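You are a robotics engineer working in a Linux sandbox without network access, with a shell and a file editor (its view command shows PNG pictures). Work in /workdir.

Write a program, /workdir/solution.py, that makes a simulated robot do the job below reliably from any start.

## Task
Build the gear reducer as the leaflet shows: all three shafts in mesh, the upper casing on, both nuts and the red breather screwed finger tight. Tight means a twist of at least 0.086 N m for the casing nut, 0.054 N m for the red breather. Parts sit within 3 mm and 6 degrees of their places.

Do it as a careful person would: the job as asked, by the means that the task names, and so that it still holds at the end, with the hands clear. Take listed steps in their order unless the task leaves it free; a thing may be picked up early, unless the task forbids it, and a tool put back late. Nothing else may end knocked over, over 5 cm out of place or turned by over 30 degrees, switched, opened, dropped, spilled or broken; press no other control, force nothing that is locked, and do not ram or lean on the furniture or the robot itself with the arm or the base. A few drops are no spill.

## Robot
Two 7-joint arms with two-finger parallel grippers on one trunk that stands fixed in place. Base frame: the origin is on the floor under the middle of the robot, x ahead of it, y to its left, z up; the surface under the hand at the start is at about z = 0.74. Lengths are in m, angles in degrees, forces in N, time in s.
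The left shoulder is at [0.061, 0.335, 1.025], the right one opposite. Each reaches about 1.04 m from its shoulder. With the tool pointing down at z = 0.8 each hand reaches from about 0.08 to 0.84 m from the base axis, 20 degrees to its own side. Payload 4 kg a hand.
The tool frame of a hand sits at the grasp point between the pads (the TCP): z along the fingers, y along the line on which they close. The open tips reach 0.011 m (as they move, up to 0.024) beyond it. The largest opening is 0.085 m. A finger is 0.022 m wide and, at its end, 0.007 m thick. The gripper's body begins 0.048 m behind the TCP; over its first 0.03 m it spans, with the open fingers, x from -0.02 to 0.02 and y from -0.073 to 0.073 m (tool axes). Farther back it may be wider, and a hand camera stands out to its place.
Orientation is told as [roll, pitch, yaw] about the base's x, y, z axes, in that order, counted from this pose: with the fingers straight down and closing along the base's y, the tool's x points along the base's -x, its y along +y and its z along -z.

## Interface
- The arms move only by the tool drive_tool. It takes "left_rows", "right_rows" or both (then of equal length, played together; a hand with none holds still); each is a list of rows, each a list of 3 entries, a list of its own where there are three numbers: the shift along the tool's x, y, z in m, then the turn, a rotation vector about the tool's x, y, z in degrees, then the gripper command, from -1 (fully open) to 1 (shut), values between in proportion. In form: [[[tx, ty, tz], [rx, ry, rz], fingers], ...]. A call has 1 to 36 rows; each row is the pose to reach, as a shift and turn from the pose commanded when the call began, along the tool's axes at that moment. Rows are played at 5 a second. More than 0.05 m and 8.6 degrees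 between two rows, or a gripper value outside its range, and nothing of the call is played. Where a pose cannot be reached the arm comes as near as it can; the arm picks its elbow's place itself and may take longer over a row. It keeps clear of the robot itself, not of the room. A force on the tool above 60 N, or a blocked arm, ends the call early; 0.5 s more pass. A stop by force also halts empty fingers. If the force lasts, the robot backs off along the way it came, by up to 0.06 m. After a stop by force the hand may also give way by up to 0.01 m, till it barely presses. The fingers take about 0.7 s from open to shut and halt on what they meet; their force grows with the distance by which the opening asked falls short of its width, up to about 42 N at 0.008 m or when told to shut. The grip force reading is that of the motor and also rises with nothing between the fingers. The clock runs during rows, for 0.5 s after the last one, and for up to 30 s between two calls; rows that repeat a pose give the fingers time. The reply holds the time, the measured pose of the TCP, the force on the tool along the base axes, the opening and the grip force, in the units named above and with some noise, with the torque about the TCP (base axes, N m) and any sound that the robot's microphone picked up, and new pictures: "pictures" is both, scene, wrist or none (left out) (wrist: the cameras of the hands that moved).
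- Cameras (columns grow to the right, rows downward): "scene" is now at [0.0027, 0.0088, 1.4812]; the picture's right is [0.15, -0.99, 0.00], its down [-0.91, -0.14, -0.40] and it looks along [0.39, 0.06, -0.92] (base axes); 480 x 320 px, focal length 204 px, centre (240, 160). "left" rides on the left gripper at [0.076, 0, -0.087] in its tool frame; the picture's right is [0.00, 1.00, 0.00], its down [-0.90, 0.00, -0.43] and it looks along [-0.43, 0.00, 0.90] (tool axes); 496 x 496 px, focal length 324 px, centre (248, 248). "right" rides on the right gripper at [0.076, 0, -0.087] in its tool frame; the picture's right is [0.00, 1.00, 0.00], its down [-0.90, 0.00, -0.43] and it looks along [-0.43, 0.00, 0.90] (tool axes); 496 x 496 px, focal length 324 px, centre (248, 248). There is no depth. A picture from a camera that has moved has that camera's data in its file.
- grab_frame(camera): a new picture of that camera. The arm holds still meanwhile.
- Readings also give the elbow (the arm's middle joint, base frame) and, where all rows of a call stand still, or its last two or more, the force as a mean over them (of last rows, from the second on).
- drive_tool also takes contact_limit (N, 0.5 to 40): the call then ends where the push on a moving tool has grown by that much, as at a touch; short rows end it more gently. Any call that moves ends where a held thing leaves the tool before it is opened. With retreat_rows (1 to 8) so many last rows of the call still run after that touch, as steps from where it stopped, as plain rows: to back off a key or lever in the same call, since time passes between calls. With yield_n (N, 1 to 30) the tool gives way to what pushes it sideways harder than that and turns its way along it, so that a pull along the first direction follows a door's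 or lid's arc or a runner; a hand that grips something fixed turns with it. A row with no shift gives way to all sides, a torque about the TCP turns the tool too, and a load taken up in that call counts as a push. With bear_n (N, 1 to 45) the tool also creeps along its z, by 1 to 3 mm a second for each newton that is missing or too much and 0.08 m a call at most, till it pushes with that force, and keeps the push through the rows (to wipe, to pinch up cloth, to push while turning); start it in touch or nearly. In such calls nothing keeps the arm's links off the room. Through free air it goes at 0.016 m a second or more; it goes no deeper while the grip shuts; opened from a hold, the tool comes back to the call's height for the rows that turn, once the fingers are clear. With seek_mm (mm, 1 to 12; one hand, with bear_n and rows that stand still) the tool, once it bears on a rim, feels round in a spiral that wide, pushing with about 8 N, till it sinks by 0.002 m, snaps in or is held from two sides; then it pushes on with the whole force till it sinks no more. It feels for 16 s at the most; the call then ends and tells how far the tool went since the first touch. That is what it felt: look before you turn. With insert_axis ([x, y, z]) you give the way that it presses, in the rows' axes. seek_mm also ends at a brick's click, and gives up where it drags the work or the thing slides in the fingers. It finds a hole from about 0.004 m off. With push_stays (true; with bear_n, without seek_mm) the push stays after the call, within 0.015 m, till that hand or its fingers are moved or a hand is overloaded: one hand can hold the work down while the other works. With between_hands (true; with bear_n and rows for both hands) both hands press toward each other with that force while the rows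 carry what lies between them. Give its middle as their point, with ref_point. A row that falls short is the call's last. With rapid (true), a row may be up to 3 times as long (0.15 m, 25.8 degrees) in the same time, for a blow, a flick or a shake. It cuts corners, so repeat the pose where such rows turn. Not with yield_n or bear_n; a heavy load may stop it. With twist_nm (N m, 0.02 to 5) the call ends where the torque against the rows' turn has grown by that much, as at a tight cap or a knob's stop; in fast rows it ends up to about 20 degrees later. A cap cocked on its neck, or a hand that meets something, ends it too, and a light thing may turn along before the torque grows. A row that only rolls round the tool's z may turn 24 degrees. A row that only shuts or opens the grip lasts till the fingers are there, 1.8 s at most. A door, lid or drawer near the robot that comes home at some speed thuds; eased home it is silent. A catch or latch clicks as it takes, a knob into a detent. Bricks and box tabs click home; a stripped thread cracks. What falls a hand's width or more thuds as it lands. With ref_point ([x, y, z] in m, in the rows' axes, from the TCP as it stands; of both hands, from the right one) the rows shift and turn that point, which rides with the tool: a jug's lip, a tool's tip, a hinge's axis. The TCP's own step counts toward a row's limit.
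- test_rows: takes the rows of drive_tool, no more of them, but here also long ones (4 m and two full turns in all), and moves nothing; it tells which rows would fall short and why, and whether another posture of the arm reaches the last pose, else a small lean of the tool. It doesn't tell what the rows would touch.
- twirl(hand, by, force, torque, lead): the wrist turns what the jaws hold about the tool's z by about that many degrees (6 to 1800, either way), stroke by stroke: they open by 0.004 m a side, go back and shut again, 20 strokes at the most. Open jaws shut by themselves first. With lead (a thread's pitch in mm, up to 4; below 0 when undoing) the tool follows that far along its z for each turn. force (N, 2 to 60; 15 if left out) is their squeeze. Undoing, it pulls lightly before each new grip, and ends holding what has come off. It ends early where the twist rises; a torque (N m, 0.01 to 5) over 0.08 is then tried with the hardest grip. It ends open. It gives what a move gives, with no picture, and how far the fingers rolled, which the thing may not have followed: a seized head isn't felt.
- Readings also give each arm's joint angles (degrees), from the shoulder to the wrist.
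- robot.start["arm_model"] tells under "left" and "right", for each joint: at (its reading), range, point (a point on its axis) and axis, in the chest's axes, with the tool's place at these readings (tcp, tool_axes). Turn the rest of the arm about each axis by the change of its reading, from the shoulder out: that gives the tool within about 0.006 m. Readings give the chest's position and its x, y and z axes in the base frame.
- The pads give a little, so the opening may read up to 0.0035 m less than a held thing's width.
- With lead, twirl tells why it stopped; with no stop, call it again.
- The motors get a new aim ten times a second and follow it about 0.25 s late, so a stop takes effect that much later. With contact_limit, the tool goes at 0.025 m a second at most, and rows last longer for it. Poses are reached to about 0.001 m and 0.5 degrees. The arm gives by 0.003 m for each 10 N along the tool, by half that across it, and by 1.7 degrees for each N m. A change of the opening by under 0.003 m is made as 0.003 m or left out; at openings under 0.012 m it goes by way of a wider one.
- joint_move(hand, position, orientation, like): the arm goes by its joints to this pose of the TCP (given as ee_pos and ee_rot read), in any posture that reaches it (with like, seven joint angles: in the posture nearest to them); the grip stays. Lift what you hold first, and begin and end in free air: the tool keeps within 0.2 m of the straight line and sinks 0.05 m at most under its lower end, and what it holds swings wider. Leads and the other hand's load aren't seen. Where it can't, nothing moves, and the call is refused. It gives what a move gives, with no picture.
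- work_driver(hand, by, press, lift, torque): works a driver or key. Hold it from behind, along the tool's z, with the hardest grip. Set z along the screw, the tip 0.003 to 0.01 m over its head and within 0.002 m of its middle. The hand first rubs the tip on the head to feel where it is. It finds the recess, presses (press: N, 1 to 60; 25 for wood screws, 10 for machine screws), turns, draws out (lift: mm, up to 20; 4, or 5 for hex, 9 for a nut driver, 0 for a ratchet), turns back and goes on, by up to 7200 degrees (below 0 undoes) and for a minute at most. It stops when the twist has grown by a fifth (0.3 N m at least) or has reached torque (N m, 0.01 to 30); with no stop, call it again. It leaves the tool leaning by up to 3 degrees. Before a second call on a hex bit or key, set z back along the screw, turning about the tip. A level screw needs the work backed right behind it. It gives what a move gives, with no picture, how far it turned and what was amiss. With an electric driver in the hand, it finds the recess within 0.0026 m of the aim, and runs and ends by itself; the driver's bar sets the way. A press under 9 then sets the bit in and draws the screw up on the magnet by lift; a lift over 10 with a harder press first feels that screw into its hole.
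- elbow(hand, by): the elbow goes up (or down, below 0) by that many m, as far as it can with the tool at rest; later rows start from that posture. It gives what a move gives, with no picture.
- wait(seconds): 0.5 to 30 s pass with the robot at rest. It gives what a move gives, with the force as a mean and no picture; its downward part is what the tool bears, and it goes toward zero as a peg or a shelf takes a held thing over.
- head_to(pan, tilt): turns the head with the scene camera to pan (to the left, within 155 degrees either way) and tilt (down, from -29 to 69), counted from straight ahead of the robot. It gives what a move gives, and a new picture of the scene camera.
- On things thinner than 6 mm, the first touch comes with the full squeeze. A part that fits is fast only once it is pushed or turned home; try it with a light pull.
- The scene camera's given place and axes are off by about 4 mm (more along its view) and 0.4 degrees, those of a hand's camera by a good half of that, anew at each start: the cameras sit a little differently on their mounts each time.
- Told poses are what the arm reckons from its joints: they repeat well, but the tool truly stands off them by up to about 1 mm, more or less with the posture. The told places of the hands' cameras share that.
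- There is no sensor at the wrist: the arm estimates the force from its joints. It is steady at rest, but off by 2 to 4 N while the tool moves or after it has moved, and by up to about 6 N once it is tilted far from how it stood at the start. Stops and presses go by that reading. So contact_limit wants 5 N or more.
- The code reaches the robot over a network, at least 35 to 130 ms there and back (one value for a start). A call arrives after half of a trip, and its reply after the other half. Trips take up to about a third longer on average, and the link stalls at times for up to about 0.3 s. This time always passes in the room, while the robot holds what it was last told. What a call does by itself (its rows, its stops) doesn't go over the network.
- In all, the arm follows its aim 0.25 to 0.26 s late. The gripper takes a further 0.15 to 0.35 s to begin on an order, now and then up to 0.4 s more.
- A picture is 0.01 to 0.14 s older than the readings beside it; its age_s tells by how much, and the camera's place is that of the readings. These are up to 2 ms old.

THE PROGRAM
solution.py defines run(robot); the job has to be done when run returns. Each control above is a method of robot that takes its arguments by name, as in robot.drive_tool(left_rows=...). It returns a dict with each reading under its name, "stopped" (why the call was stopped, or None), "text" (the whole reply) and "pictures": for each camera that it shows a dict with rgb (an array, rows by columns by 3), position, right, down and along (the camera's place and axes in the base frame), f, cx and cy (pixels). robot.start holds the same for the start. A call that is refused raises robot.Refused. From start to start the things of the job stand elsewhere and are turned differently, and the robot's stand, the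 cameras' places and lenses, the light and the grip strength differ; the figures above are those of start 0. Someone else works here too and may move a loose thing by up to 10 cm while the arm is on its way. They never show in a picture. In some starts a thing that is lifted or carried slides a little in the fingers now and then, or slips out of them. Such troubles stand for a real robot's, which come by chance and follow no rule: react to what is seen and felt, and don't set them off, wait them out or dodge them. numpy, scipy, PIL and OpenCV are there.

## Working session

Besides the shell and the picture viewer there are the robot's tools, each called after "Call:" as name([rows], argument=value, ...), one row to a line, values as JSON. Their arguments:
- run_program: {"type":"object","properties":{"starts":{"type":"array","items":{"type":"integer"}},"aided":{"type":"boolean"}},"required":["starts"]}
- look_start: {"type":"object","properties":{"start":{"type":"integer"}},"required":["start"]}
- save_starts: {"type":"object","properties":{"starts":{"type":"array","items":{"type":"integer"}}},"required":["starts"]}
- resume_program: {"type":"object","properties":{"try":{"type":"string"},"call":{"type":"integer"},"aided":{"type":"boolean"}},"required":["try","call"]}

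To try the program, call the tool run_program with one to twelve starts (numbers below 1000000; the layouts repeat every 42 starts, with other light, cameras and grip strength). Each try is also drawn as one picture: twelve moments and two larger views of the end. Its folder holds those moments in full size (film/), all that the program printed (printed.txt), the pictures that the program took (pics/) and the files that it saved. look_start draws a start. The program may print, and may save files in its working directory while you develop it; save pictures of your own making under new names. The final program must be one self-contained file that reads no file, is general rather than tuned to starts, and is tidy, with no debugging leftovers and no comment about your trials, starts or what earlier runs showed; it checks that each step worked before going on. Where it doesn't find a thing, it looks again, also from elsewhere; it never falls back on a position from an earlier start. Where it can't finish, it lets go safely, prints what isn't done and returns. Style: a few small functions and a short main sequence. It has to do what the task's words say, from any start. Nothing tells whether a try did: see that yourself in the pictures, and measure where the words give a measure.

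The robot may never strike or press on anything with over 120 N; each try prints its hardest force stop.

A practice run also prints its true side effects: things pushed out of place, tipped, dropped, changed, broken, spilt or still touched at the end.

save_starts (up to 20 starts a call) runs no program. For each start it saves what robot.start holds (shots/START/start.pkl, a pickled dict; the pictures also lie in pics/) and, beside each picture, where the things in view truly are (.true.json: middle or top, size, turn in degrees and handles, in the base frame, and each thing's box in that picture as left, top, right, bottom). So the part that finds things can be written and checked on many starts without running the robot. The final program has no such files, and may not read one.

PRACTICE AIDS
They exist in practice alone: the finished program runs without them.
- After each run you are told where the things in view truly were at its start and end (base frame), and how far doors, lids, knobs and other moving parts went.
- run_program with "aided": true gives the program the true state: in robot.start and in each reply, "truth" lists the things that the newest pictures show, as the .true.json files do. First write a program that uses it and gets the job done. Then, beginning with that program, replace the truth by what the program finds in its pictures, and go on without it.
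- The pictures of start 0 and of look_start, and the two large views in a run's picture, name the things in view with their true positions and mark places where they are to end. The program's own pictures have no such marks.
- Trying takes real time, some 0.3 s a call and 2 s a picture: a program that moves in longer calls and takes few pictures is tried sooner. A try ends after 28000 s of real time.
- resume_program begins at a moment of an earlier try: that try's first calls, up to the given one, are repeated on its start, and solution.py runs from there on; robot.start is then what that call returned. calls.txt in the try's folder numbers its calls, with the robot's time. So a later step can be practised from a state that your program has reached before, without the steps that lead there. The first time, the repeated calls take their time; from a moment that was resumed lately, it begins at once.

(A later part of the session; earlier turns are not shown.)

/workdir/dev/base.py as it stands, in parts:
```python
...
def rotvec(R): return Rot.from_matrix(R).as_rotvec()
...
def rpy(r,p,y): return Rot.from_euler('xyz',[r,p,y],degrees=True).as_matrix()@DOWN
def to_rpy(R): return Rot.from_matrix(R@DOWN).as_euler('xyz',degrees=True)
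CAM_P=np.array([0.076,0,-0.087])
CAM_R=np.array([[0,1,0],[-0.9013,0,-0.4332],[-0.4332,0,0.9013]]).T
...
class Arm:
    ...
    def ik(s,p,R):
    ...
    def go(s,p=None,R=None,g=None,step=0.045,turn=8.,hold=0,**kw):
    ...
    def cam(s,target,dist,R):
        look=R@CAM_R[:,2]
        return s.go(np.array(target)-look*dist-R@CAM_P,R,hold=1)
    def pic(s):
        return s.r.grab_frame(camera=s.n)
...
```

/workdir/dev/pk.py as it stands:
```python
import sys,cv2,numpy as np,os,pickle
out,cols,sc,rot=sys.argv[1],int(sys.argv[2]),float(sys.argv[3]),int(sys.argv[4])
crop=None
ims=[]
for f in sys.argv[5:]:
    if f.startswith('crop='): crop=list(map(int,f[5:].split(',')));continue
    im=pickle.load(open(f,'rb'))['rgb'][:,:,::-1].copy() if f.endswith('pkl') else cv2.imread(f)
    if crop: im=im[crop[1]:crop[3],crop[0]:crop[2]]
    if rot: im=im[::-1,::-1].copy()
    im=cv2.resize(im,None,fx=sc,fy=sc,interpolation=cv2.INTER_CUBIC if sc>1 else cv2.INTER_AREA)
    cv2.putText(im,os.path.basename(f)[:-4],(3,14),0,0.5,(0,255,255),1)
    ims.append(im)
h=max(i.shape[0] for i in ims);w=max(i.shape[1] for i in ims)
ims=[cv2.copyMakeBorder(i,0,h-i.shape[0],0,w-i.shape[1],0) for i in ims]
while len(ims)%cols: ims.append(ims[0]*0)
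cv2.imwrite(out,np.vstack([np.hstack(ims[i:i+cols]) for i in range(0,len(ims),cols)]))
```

```bash
cd /workdir; cat dev/base.py > solution.py; cat >> solution.py <<'E'
def run(robot):
    L=Arm(robot,'left');R=Arm(robot,'right')
    L.go([0.3,0.6,1.1])
    def shot(name,t,d,Rm,A=R):
        p=np.array(t)-Rm@CAM_R[:,2]*d-Rm@CAM_P
        q,e=A.ik(p,Rm)
        if e>0.002 or (np.abs(q)>A.lim-0.05).any(): print(name,'skip',np.degrees(q).round(),e);return
        if np.linalg.norm(rotvec(A.R.T@Rm))>0.8 or np.linalg.norm(p-A.p)>0.1:
            A.go([A.p[0],A.p[1],max(0.92,A.p[2])])
            A.go([p[0],p[1],max(0.92,p[2])],Rm)
        o=A.cam(t,d,Rm)
        o=A.pic();p=o['pictures'][A.n];p['tcp']=A.mp;p['R']=A.mR
        print(name,A.mp,np.round(A.mp-A.p,4),to_rpy(A.mR).round(1),A.o[A.n+'_joint angles'])
        pickle.dump(p,open(name+'.pkl','wb'))
    R.go([0.5,-0.1,1.0])
    k=np.array([0.465,-0.075,0.78])
    for y in (0,-90,-180,-270):
        shot(f'case{-y}_top',k,0.22,rpy(0,20,y))
        shot(f'case{-y}_a',k,0.22,rpy(0,0,y))
        shot(f'case{-y}_b',k,0.22,rpy(0,-25,y))
    shot('case_topr',k+[0,-0.055,0],0.155,rpy(0,25.7,0))
    shot('case_topl',k+[0,0.055,0],0.155,rpy(0,25.7,0))
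    shot('case_top',k+[0,0,0],0.155,rpy(0,25.7,0))
    for nm,t,y in (('out',[0.351,-0.072,0.762],177),('cnt',[0.598,0.087,0.772],-88),('upp',[0.476,-0.258,0.764],-11),('bre',[0.562,-0.348,0.75],-137),('nut',[0.507,-0.432,0.745],0),('blk',[0.445,-0.38,0.746],0)):
        y=(y+45)%90-45
        d={'upp':0.2,'bre':0.13,'nut':0.135}.get(nm,0.15)
        for j in range(4 if nm in('out','cnt','upp','bre') else 2):
            shot(f'{nm}{j}_top',t,d,rpy(0,25.7,y-90*j))
            shot(f'{nm}{j}_a',t,d+0.015,rpy(0,-15,y-90*j))
    print(L.o['text'])
E
```

```text
(no output)
```

Call:
run_program(starts=[0])

```text
start 0: the program ran to its end; ended at 248 s after 159 calls; force stops 0; side effects: none; picture: runs/006_start0/film.png
truly, at the start (base frame, m): output shaft middle [0.351, -0.072, 0.762], turned 177.0 degrees; countershaft middle [0.598, 0.087, 0.772], turned -88.0 degrees; pinion shaft middle [0.477, 0.337, 0.782], turned -74.0 degrees; upper casing middle [0.476, -0.258, 0.764], turned -11.0 degrees; casing nut middle [0.507, -0.432, 0.745], turned 153.0 degrees; casing nut middle [0.344, -0.405, 0.745], turned -161.0 degrees; red breather middle [0.562, -0.348, 0.75], turned -137.0 degrees; plug block middle [0.445, -0.38, 0.746], turned -90.0 degrees; shaft rest middle [0.512, 0.265, 0.758], turned -74.0 degrees; leaflet middle [0.796, 0.038, 0.873], turned -101.0 degrees
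truly, at the end (base frame, m): output shaft middle [0.351, -0.072, 0.762], turned 177.0 degrees; countershaft middle [0.598, 0.087, 0.772], turned -88.0 degrees; pinion shaft middle [0.477, 0.337, 0.782], turned -74.0 degrees; upper casing middle [0.476, -0.257, 0.764], turned -10.0 degrees; casing nut middle [0.507, -0.432, 0.745], turned 153.0 degrees; casing nut middle [0.344, -0.405, 0.745], turned -161.0 degrees; plug block middle [0.445, -0.38, 0.746], turned -90.0 degrees
5.6 -47. ] [-36.8, 82.0, -75.3, 61.1, 52.0, 90.9, 112.5]
bre1_a [ 0.5633 -0.3483  0.7959] [0.0003 0.0007 0.0003] [  0.  -15.  -46.8] [-32.0, 60.7, -65.6, 103.5, 79.5, 67.2, 68.0]
bre2_top [ 0.5391 -0.3683  0.7684] [-0.0004  0.0007 -0.0002] [ 1.000e-01  2.570e+01 -1.368e+02] [-53.0, 57.3, -53.3, 114.1, 64.3, 21.6, 4.5]
bre2_a [ 0.5613 -0.348   0.795 ] [ 0.0003  0.001  -0.0006] [-1.00e-01 -1.51e+01 -1.37e+02] [-19.5, 59.4, -46.5, 79.1, 47.6, 75.9, 7.1]
bre3_top [ 0.541  -0.325   0.7689] [0.     0.0005 0.0003] [1.000e-01 2.580e+01 1.328e+02] [5.3, 43.2, -13.6, 114.7, 75.2, 33.0, -130.2]
bre3_a [ 0.5617 -0.346   0.7952] [ 0.0007  0.001  -0.0004] [  0.  -14.9 133.3] [-32.6, 61.3, -51.2, 79.2, 34.6, 68.4, -66.9]
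nut0_top [ 0.5378 -0.4317  0.7684] [-0.      0.0003 -0.0002] [-0.2 25.8 -0.1] [-32.8, 76.1, -63.3, 64.0, 54.7, 97.0, 156.6]
nut0_a [ 0.5053 -0.4317  0.7945] [0.0001 0.0003 0.0001] [ -0.2 -15.1   0.1] [-57.6, 59.2, -69.7, 117.4, 83.1, 50.9, 123.4]
nut1_top [ 0.5074 -0.4621  0.7686] [ 0.0004  0.0007 -0.    ] [  0.   25.8 -89.9] [-61.6, 68.0, -59.9, 89.4, 35.3, 58.7, 89.2]
nut1_a [ 0.5075 -0.4289  0.7942] [ 0.0005  0.0013 -0.0002] [ -0.2 -15.  -89.9] [-27.4, 46.7, -38.9, 104.2, 56.4, 53.7, 46.3]
blk0_top [ 0.4761 -0.3796  0.7843] [ 0.0003  0.0004 -0.0003] [ 0.2 25.9  0.3] [-34.4, 69.8, -62.7, 81.6, 48.8, 89.2, 146.3]
blk0_a [ 0.4334 -0.3795  0.8067] [ 0.      0.0005 -0.0001] [ -0.2 -15.2   0.1] [-53.9, 47.7, -66.3, 131.9, 85.9, 41.9, 106.5]
blk1_top [ 0.445  -0.4107  0.7839] [ 0.      0.0001 -0.0007] [ -0.1  25.8 -89.9] [-63.5, 59.5, -57.3, 106.1, 31.3, 47.5, 86.3]
blk1_a [ 0.4458 -0.3674  0.8066] [ 0.0008  0.001  -0.0002] [  0.3 -15.1 -90. ] [-16.1, 37.7, -31.8, 116.1, 50.5, 46.0, 38.6]
clock: 10.7
left_ee_pos: [0.2999, 0.6004, 1.1001]
left_ee_rot: [0.1, 0.0, 0.3]
left_wrist_force: [-0.6, -0.5, 0.2]
left_wrist_torque: [0.11, -0.17, -0.05]
left_width: 0.0851
left_grip_force: 0.1
left_joint angles: [-26.9, 6.4, 24.9, 90.2, -2.7, 83.9, -128.4]
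left_elbow: [0.1019, 0.358, 1.443]
right_ee_pos: [0.4547, -0.2982, 1.0633]
right_ee_rot: [0.1, -0.1, 0.0]
right_wrist_force: [0.5, 0.3, -0.2]
right_wrist_torque: [-0.05, 0.01, -0.02]
right_width: 0.0851
right_grip_force: 0.0
right_joint angles: [-45.3, 34.5, -85.3, 88.1, 34.4, 88.8, 140.3]
right_elbow: [0.216, -0.504, 1.3751]
left joints allow a turn about the tool's z of: [300.0, -50.0]
chest position: [-0.0001, 0.0001, 1.0248]
chest axes: [[1.0, 0.0, 0.0], [0.0, 1.0, 0.0], [0.0, 0.0, 1.0]]
head pan, tilt: [8.5, 66.5]
```

```bash
cd /workdir; cat runs/006_start0/printed.txt | cut -c1-200
```

```text
case0_top [ 0.4845 -0.0747  0.8911] [-0.0004  0.0003 -0.0001] [-0.2 19.9 -0.1] [0.1, 61.5, -64.2, 67.4, 36.8, 91.3, 123.5]
case0_a [ 0.4458 -0.0747  0.8914] [0.0001 0.0003 0.0001] [ 0.  -0.2 -0.1] [-3.2, 47.0, -64.4, 95.5, 45.7, 67.6, 107.0]
case0_b [ 0.4009 -0.0746  0.8726] [ 0.0004  0.0004 -0.0001] [ -0.2 -25.1   0.3] [15.7, 30.4, -47.2, 123.4, 71.7, 45.2, 66.1]
case90_top [ 0.4646 -0.0947  0.891 ] [-0.0004  0.0002 -0.0002] [  0.   20.  -89.8] [-15.1, 37.9, -50.1, 104.2, 15.7, 41.0, 53.1]
case90_a [ 0.4652 -0.0554  0.8908] [ 0.0002  0.0003 -0.0005] [ -0.1   0.1 -90. ] [11.9, 38.5, -36.2, 90.2, 25.1, 59.6, 34.9]
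case90_b [ 0.4648 -0.0097  0.8717] [-0.0002  0.0008 -0.001 ] [  0.  -25.1 -90.1] [36.5, 53.3, -25.2, 65.2, 33.6, 88.3, 25.7]
case180_top [ 0.4449 -0.0743  0.8911] [-0.0002  0.0007 -0.0001] [   0.3   19.8 -179.9] [38.8, 23.3, -4.6, 113.6, 29.8, 32.0, -66.7]
case180_a [ 0.4847 -0.0745  0.891 ] [ 0.0004  0.0005 -0.0003] [ 2.000e-01  1.000e-01 -1.798e+02] [19.2, 35.4, -18.9, 89.3, 13.1, 57.5, -41.8]
case180_b [ 0.5291 -0.0744  0.8728] [-0.0004  0.0006  0.0001] [  0.2 -24.8 179.8] [15.7, 58.8, -20.2, 50.8, 5.3, 94.2, -30.6]
case270_top [ 0.4653 -0.0547  0.8909] [ 0.0003  0.0004 -0.0003] [ 0.1 20.  90.1] [48.3, 42.2, 9.4, 77.5, 9.0, 74.1, -134.0]
case270_a [ 0.4652 -0.0938  0.8914] [0.0002 0.0005 0.0001] [ 0.  0. 90.] [32.3, 30.7, 3.3, 95.5, -2.1, 53.8, -118.3]
case270_b [ 0.4653 -0.1388  0.8731] [0.0003 0.0007 0.0004] [ -0.1 -24.9  90. ] [-1.6, 30.2, -13.9, 109.9, -28.3, 39.5, -78.4]
case_topr [ 0.4955 -0.1301  0.8239] [-0.0003 -0.0001  0.0003] [-0.1 25.6 -0.2] [-6.1, 70.8, -66.2, 67.6, 42.0, 92.4, 127.6]
case_topl [ 0.4957 -0.0198  0.8229] [-0.0001  0.0002 -0.0007] [-0.1 25.6 -0.2] [8.4, 73.8, -65.0, 53.8, 40.8, 95.2, 124.4]
case_top [ 0.4962 -0.075   0.8236] [ 0.0004  0.     -0.    ] [ 0.  25.6 -0.2] [1.0, 71.8, -65.0, 61.6, 40.7, 93.0, 125.8]
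out0_top [ 0.3813 -0.0733  0.8003] [-0.0005  0.0003 -0.0003] [ 0.1 25.6 -2.7] [-3.7, 67.2, -65.3, 89.3, 38.9, 74.8, 110.3]
out0_a [ 0.3392 -0.0712  0.8228] [-0.0002  0.0002  0.    ] [  0.  -15.2  -3.2] [16.9, 37.4, -50.5, 125.4, 68.9, 45.1, 59.7]
out1_top [ 0.3495 -0.1026  0.8006] [ 0.0001  0.0002 -0.    ] [  0.   25.8 -92.9] [-12.5, 39.9, -42.0, 133.1, 20.5, 4.8, 47.0]
out1_a [ 0.3514 -0.0602  0.8233] [-0.0002  0.0002  0.0005] [  0.2 -15.  -93. ] [38.9, 38.4, -16.3, 102.0, 22.7, 55.7, 18.8]
out2_top [ 0.3202 -0.0706  0.8006] [-0.     -0.0002 -0.    ] [  0.3  25.6 177.2] [82.1, 32.5, 23.6, 135.0, 69.7, 11.6, -134.2]
out2_a [ 0.3629 -0.0723  0.8225] [ 0.0003  0.0003 -0.0003] [  0.2 -14.9 177.1] [7.6, 45.0, -41.3, 101.1, 21.3, 55.5, -59.3]
out3_top [ 0.3526 -0.0406  0.8001] [-0.      0.0006 -0.0005] [ 0.  25.6 86.8] [19.4, 76.3, -79.0, 89.3, 67.5, 103.6, 160.5]
out3_a skip [  -8.   40.  -55.  125.   49.   27. -173.] 4.398594786696238e-05
cnt0_top skip [ 33.  87. -55.  -4.  39. 117. 145.] 0.09616244850368924
cnt0_a [0.5862 0.087  0.833 ] [-0.0002  0.0004  0.0002] [  0.1 -14.9   2. ] [21.4, 62.9, -52.6, 65.0, 62.7, 67.7, 106.6]
cnt1_top [0.5986 0.0563 0.8101] [-0.0005  0.0001 -0.0005] [  0.   25.6 -87.8] [2.4, 65.7, -52.5, 69.5, 31.3, 48.7, 47.3]
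cnt1_a skip [ 46.  84. -55.  -6.  68. 109.  54.] 0.014610079531942
cnt2_top [0.5669 0.0864 0.811 ] [-0.0003  0.0005  0.0004] [   0.    25.8 -178. ] [44.8, 49.7, -5.3, 81.9, 39.5, 36.2, -75.4]
cnt2_a skip [ 38.  86. -55. -11.  48. 115. -30.] 0.03684739044671657
cnt3_top skip [  56.   91.  -55.  -22.   80.  114. -119.] 0.05317577513834595
cnt3_a [0.5985 0.0752 0.8326] [ 0.0001 -0.0002 -0.0002] [  0.  -14.8  92.2] [27.5, 55.9, -8.1, 59.1, -7.2, 58.1, -116.0]
upp0_top [ 0.5059 -0.2636  0.8519] [-0.0004  0.0003 -0.0007] [  0.   25.6 -11.1] [-24.2, 67.6, -69.1, 73.1, 41.8, 94.0, 128.6]
upp0_a [ 0.4326 -0.2492  0.8623] [-0.      0.0004 -0.0004] [ -0.1 -15.1 -10.8] [-30.0, 38.4, -69.6, 126.2, 68.8, 49.9, 85.5]
upp1_top [ 0.4699 -0.2878  0.8522] [-0.0002  0.0005 -0.0004] [-1.00e-01  2.55e+01 -1.01e+02] [-52.7, 48.8, -63.1, 112.9, 28.0, 38.5, 59.2]
upp1_a [ 0.485  -0.2145  0.8629] [0.0006 0.0001 0.0002] [ 1.00e-01 -1.50e+01 -1.01e+02] [-0.6, 42.2, -39.8, 94.6, 39.3, 68.4, 24.8]
upp2_top [ 0.4457 -0.2517  0.852 ] [-0.      0.0004 -0.0006] [ -0.2  25.7 169. ] [23.5, 20.5, 2.1, 135.8, 82.7, 12.7, -112.6]
upp2_a [ 0.5192 -0.2661  0.8629] [-0.0002  0.0003  0.0002] [-1.000e-01 -1.500e+01  1.691e+02] [-14.2, 47.1, -35.2, 81.5, 19.4, 72.7, -33.8]
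upp3_top [ 0.4821 -0.2267  0.8524] [ 0.0002  0.001  -0.0002] [-0.1 25.8 79. ] [24.4, 40.9, -5.2, 91.8, 25.1, 66.9, -143.7]
upp3_a [ 0.4676 -0.3013  0.8624] [ 0.      0.0001 -0.0003] [ -0.3 -15.   79.2] [-26.3, 29.7, -26.2, 111.9, -3.5, 38.8, -94.7]
bre0_top skip [ -12.   73.  -55.   61.   59.   95. -175.] 8.796772110487749e-05
bre0_a skip [ -42.   54.  -55.  104.   53.   39. -174.] 2.0911737754556942e-06
bre1_top [ 0.5833 -0.3705  0.7685] [ 0.0003  0.     -0.0001] [ -0.1  25.6 -47. ] [-36.8, 82.0, -75.3, 61.1, 52.0, 90.9, 112.5]
bre1_a [ 0.5633 -0.3483  0.7959] [0.0003 0.0007 0.0003] [  0.  -15.  -46.8] [-32.0, 60.7, -65.6, 103.5, 79.5, 67.2, 68.0]
bre2_top [ 0.5391 -0.3683  0.7684] [-0.0004  0.0007 -0.0002] [ 1.000e-01  2.570e+01 -1.368e+02] [-53.0, 57.3, -53.3, 114.1, 64.3, 21.6, 4.5]
bre2_a [ 0.5613 -0.348   0.795 ] [ 0.0003  0.001  -0.0006] [-1.00e-01 -1.51e+01 -1.37e+02] [-19.5, 59.4, -46.5, 79.1, 47.6, 75.9, 7.1]
bre3_top [ 0.541  -0.325   0.7689] [0.     0.0005 0.0003] [1.000e-01 2.580e+01 1.328e+02] [5.3, 43.2, -13.6, 114.7, 75.2, 33.0, -130.2]
bre3_a [ 0.5617 -0.346   0.7952] [ 0.0007  0.001  -0.0004] [  0.  -14.9 133.3] [-32.6, 61.3, -51.2, 79.2, 34.6, 68.4, -66.9]
nut0_top [ 0.5378 -0.4317  0.7684] [-0.      0.0003 -0.0002] [-0.2 25.8 -0.1] [-32.8, 76.1, -63.3, 64.0, 54.7, 97.0, 156.6]
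nut0_a [ 0.5053 -0.4317  0.7945] [0.0001 0.0003 0.0001] [ -0.2 -15.1   0.1] [-57.6, 59.2, -69.7, 117.4, 83.1, 50.9, 123.4]
nut1_top [ 0.5074 -0.4621  0.7686] [ 0.0004  0.0007 -0.    ] [  0.   25.8 -89.9] [-61.6, 68.0, -59.9, 89.4, 35.3, 58.7, 89.2]
nut1_a [ 0.5075 -0.4289  0.7942] [ 0.0005  0.0013 -0.0002] [ -0.2 -15.  -89.9] [-27.4, 46.7, -38.9, 104.2, 56.4, 53.7, 46.3]
blk0_top [ 0.4761 -0.3796  0.7843] [ 0.0003  0.0004 -0.0003] [ 0.2 25.9  0.3] [-34.4, 69.8, -62.7, 81.6, 48.8, 89.2, 146.3]
blk0_a [ 0.4334 -0.3795  0.8067] [ 0.      0.0005 -0.0001] [ -0.2 -15.2   0.1] [-53.9, 47.7, -66.3, 131.9, 85.9, 41.9, 106.5]
blk1_top [ 0.445  -0.4107  0.7839] [ 0.      0.0001 -0.0007] [ -0.1  25.8 -89.9] [-63.5, 59.5, -57.3, 106.1, 31.3, 47.5, 86.3]
blk1_a [ 0.4458 -0.3674  0.8066] [ 0.0008  0.001  -0.0002] [  0.3 -15.1 -90. ] [-16.1, 37.7, -31.8, 116.1, 50.5, 46.0, 38.6]
clock: 10.7
left_ee_pos: [0.2999, 0.6004, 1.1001]
left_ee_rot: [0.1, 0.0, 0.3]
left_wrist_force: [-0.6, -0.5, 0.2]
left_wrist_torque: [0.11, -0.17, -0.05]
left_width: 0.0851
left_grip_force: 0.1
left_joint angles: [-26.9, 6.4, 24.9, 90.2, -2.7, 83.9, -128.4]
left_elbow: [0.1019, 0.358, 1.443]
right_ee_pos: [0.4547, -0.2982, 1.0633]
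right_ee_rot: [0.1, -0.1, 0.0]
right_wrist_force: [0.5, 0.3, -0.2]
right_wrist_torque: [-0.05, 0.01, -0.02]
right_width: 0.0851
right_grip_force: 0.0
right_joint angles: [-45.3, 34.5, -85.3, 88.1, 34.4, 88.8, 140.3]
right_elbow: [0.216, -0.504, 1.3751]
left joints allow a turn about the tool's z of: [300.0, -50.0]
chest position: [-0.0001, 0.0001, 1.0248]
chest axes: [[1.0, 0.0, 0.0], [0.0, 1.0, 0.0], [0.0, 0.0, 1.0]]
head pan, tilt: [8.5, 66.5]
```

```bash
cd /workdir/runs/006_start0; P="python3 ../../dev/pk.py"; $P ../../dev/m.png 2 1.7 0 crop=0,100,496,400 case_top.pkl case0_a.pkl case0_b.pkl case180_b.pkl case180_top.pkl case180_a.pkl;  $P ../../dev/m2.png 3 1.15 0 crop=0,0,496,440 upp0_top.pkl upp1_top.pkl upp1_a.pkl upp3_a.pkl upp0_a.pkl upp2_a.pkl
```

```text
(no output)
```

View /workdir/dev/m.png

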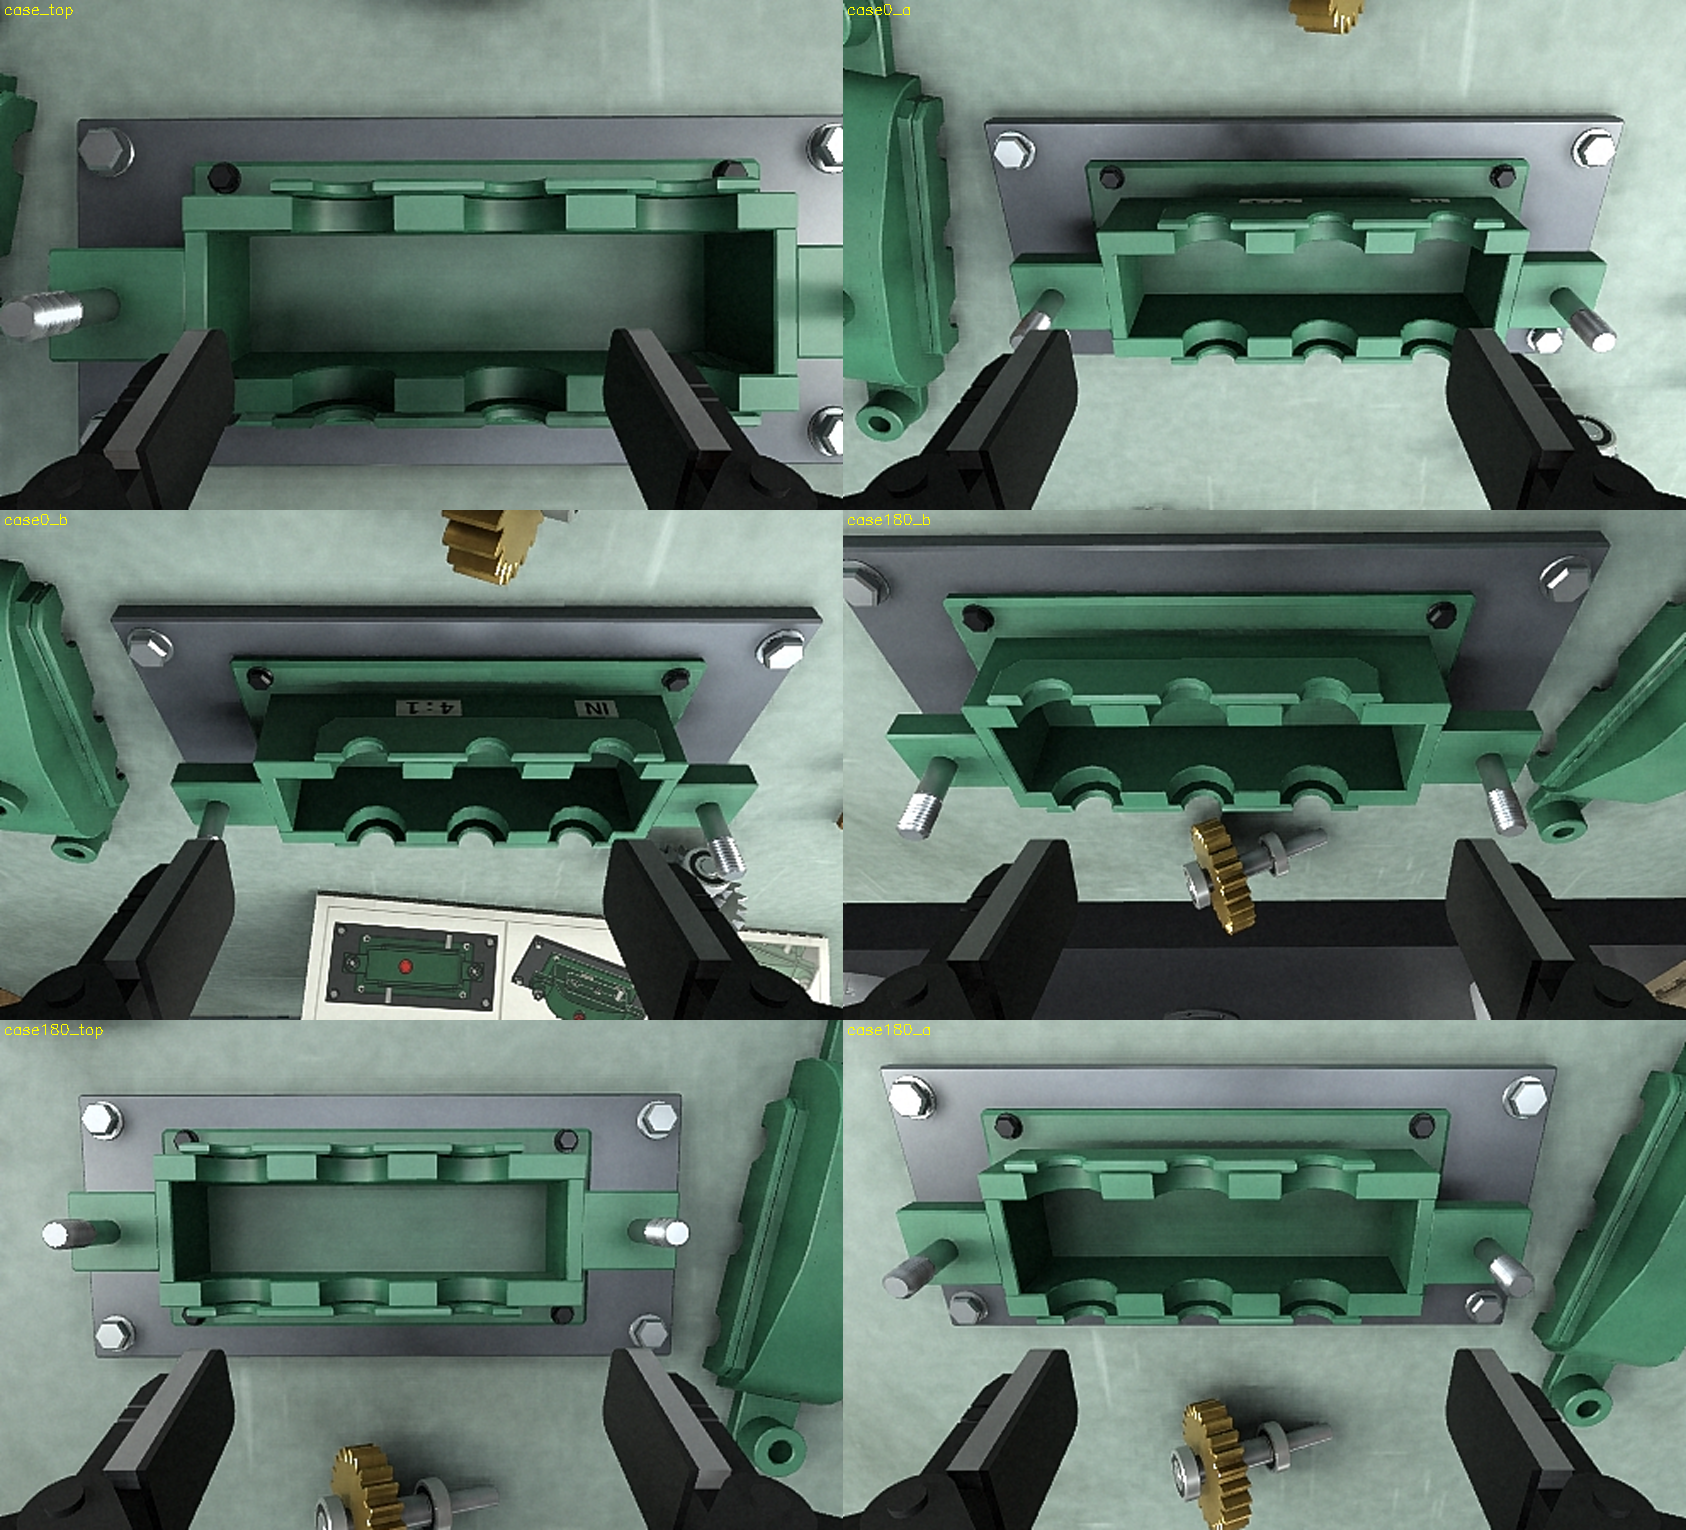

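View /workdir/dev/m2.png

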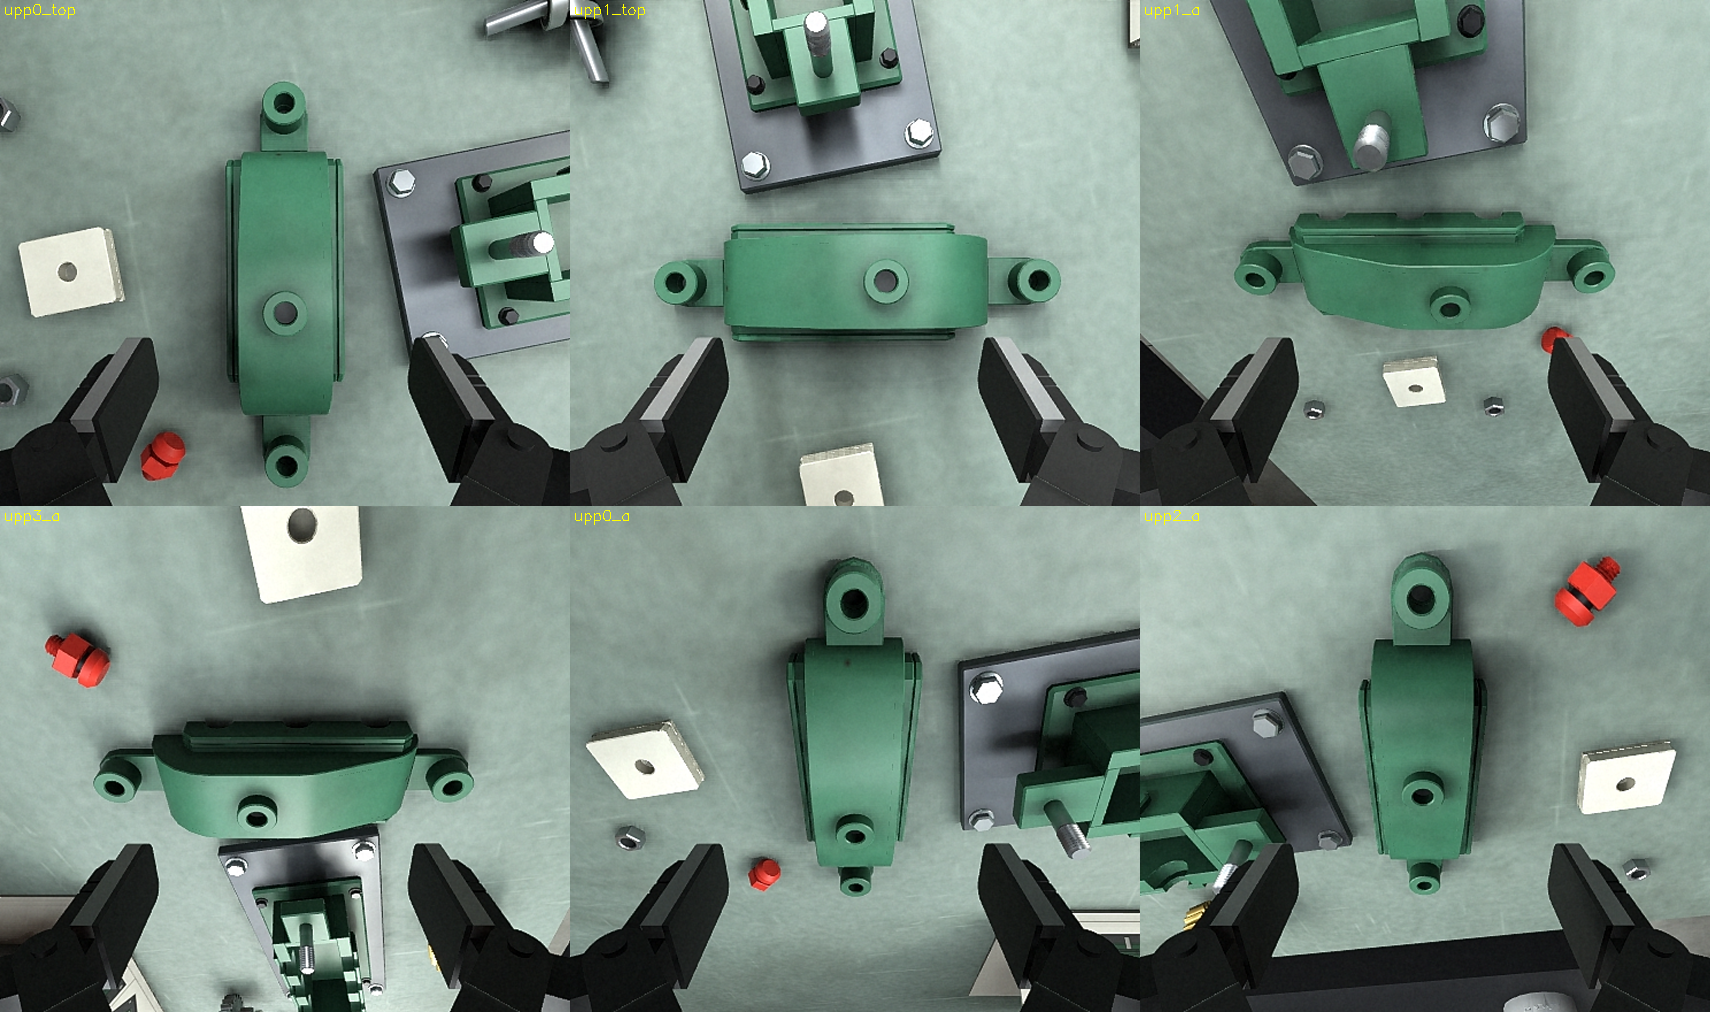

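```bash
cd /workdir/runs/006_start0; P="python3 ../../dev/pk.py"; $P ../../dev/m.png 3 2.2 0 crop=128,138,368,358 out0_top.pkl out1_top.pkl out1_a.pkl out0_a.pkl out2_a.pkl out3_top.pkl cnt1_top.pkl cnt2_top.pkl cnt0_a.pkl;  $P ../../dev/m2.png 4 3 0 crop=178,178,318,318 bre1_top.pkl bre2_top.pkl bre1_a.pkl bre2_a.pkl nut0_top.pkl nut0_a.pkl blk0_top.pkl blk0_a.pkl
```

```text
(no output)
```

View /workdir/dev/m.png

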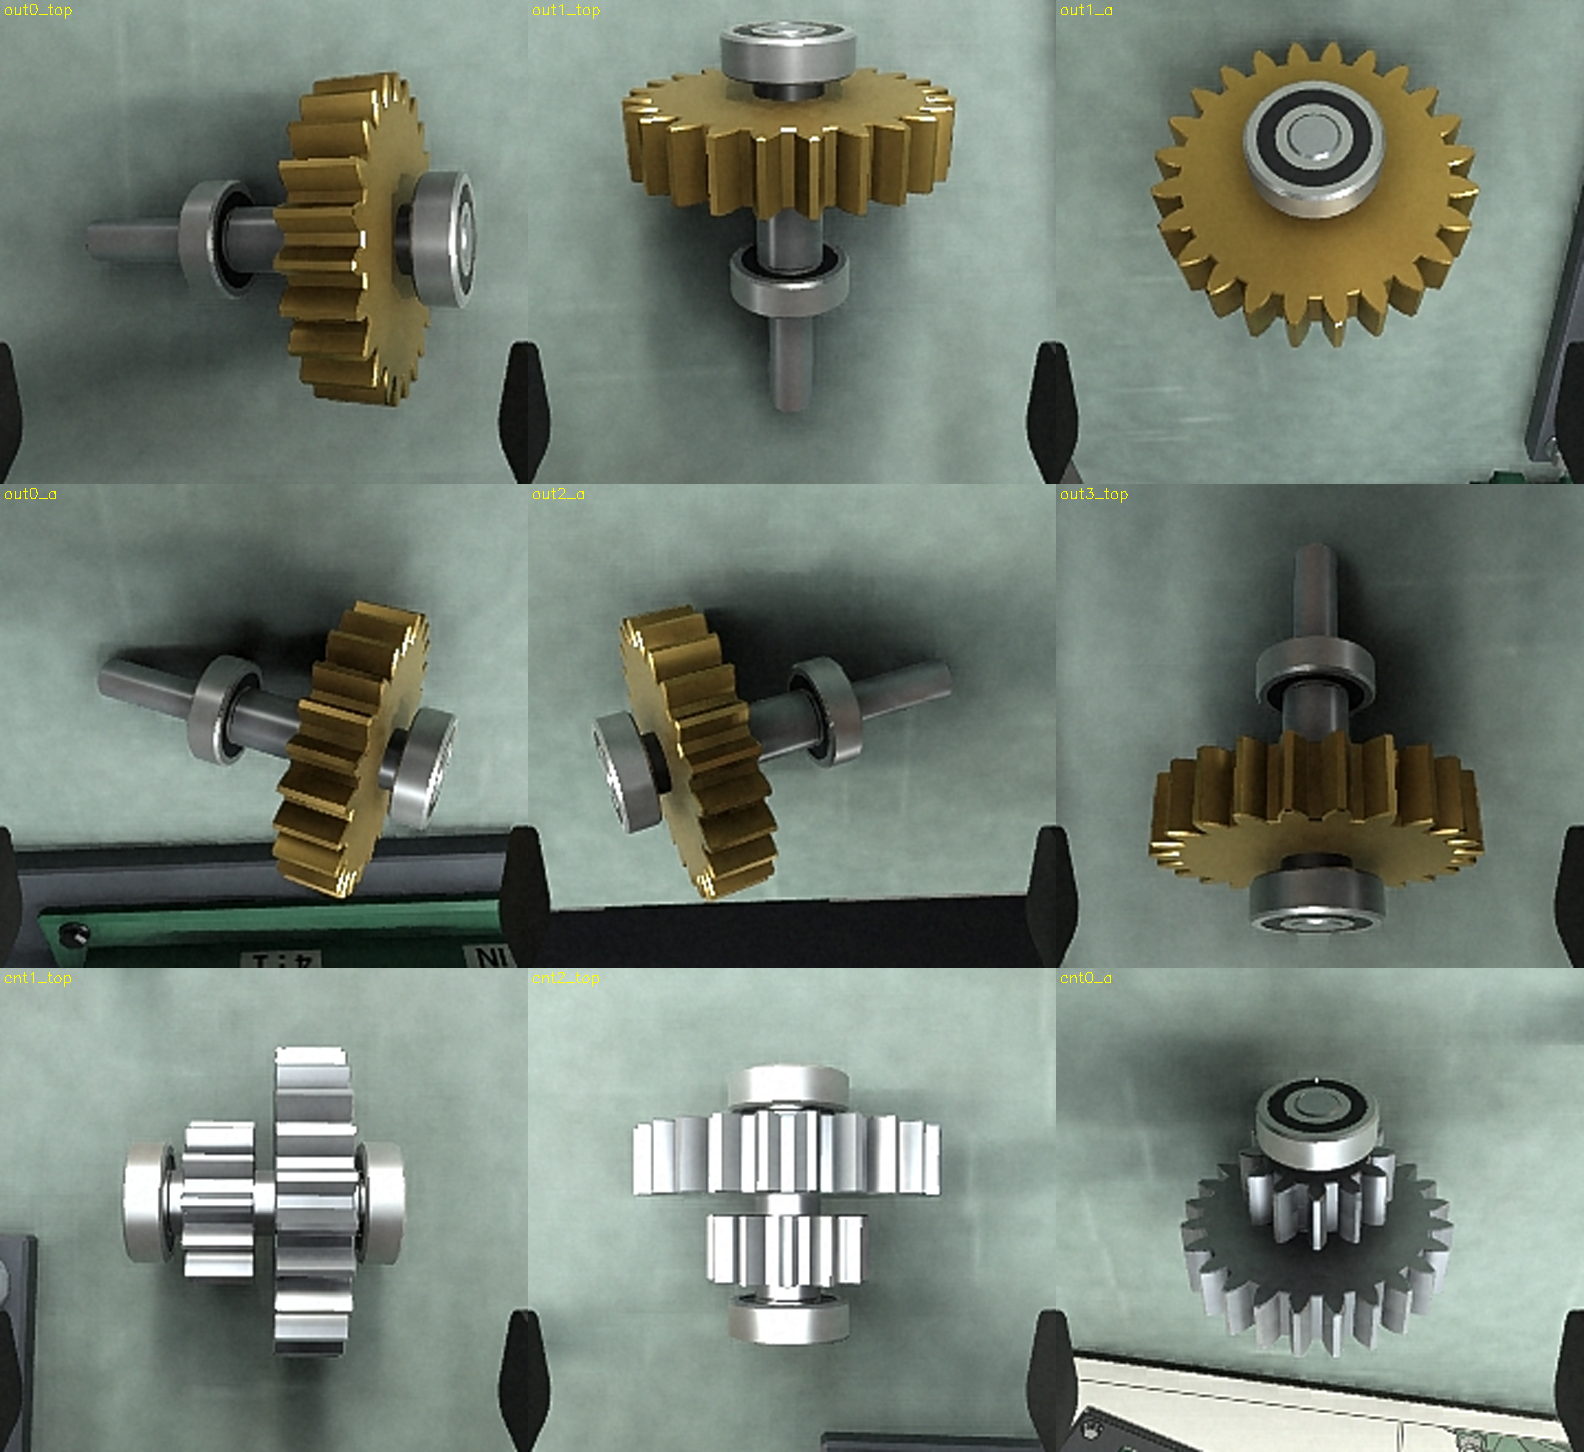

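View /workdir/dev/m2.png

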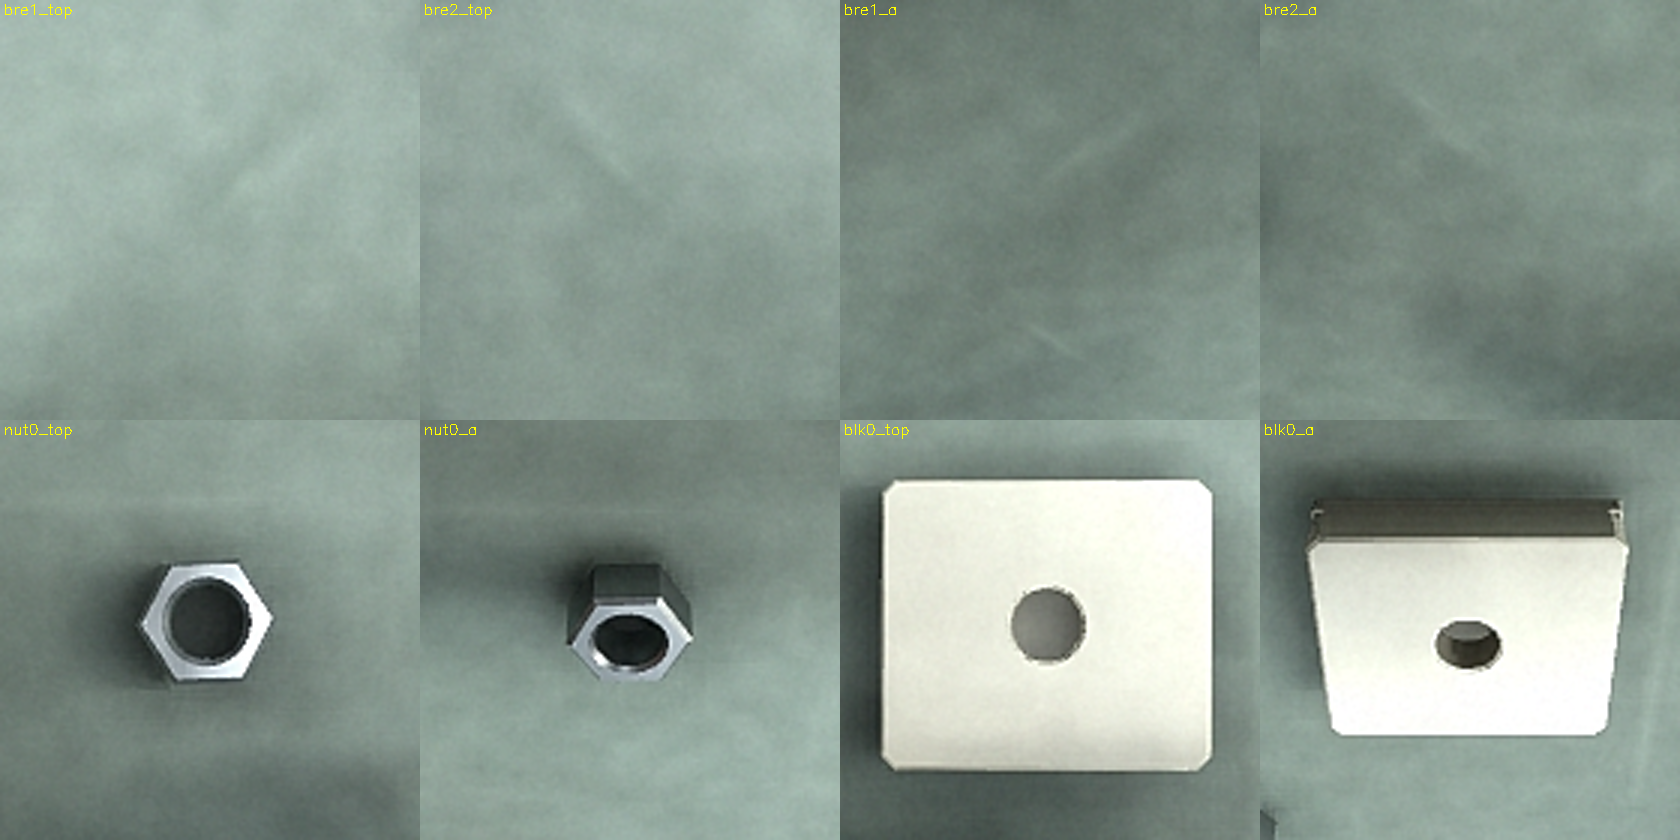

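```bash
cd /workdir/runs/006_start0; P="python3 ../../dev/pk.py"; $P ../../dev/m.png 4 0.8 0 upp3_a.pkl bre1_top.pkl bre1_a.pkl bre2_top.pkl bre2_a.pkl bre3_top.pkl bre3_a.pkl nut0_a.pkl
```

```text
(no output)
```

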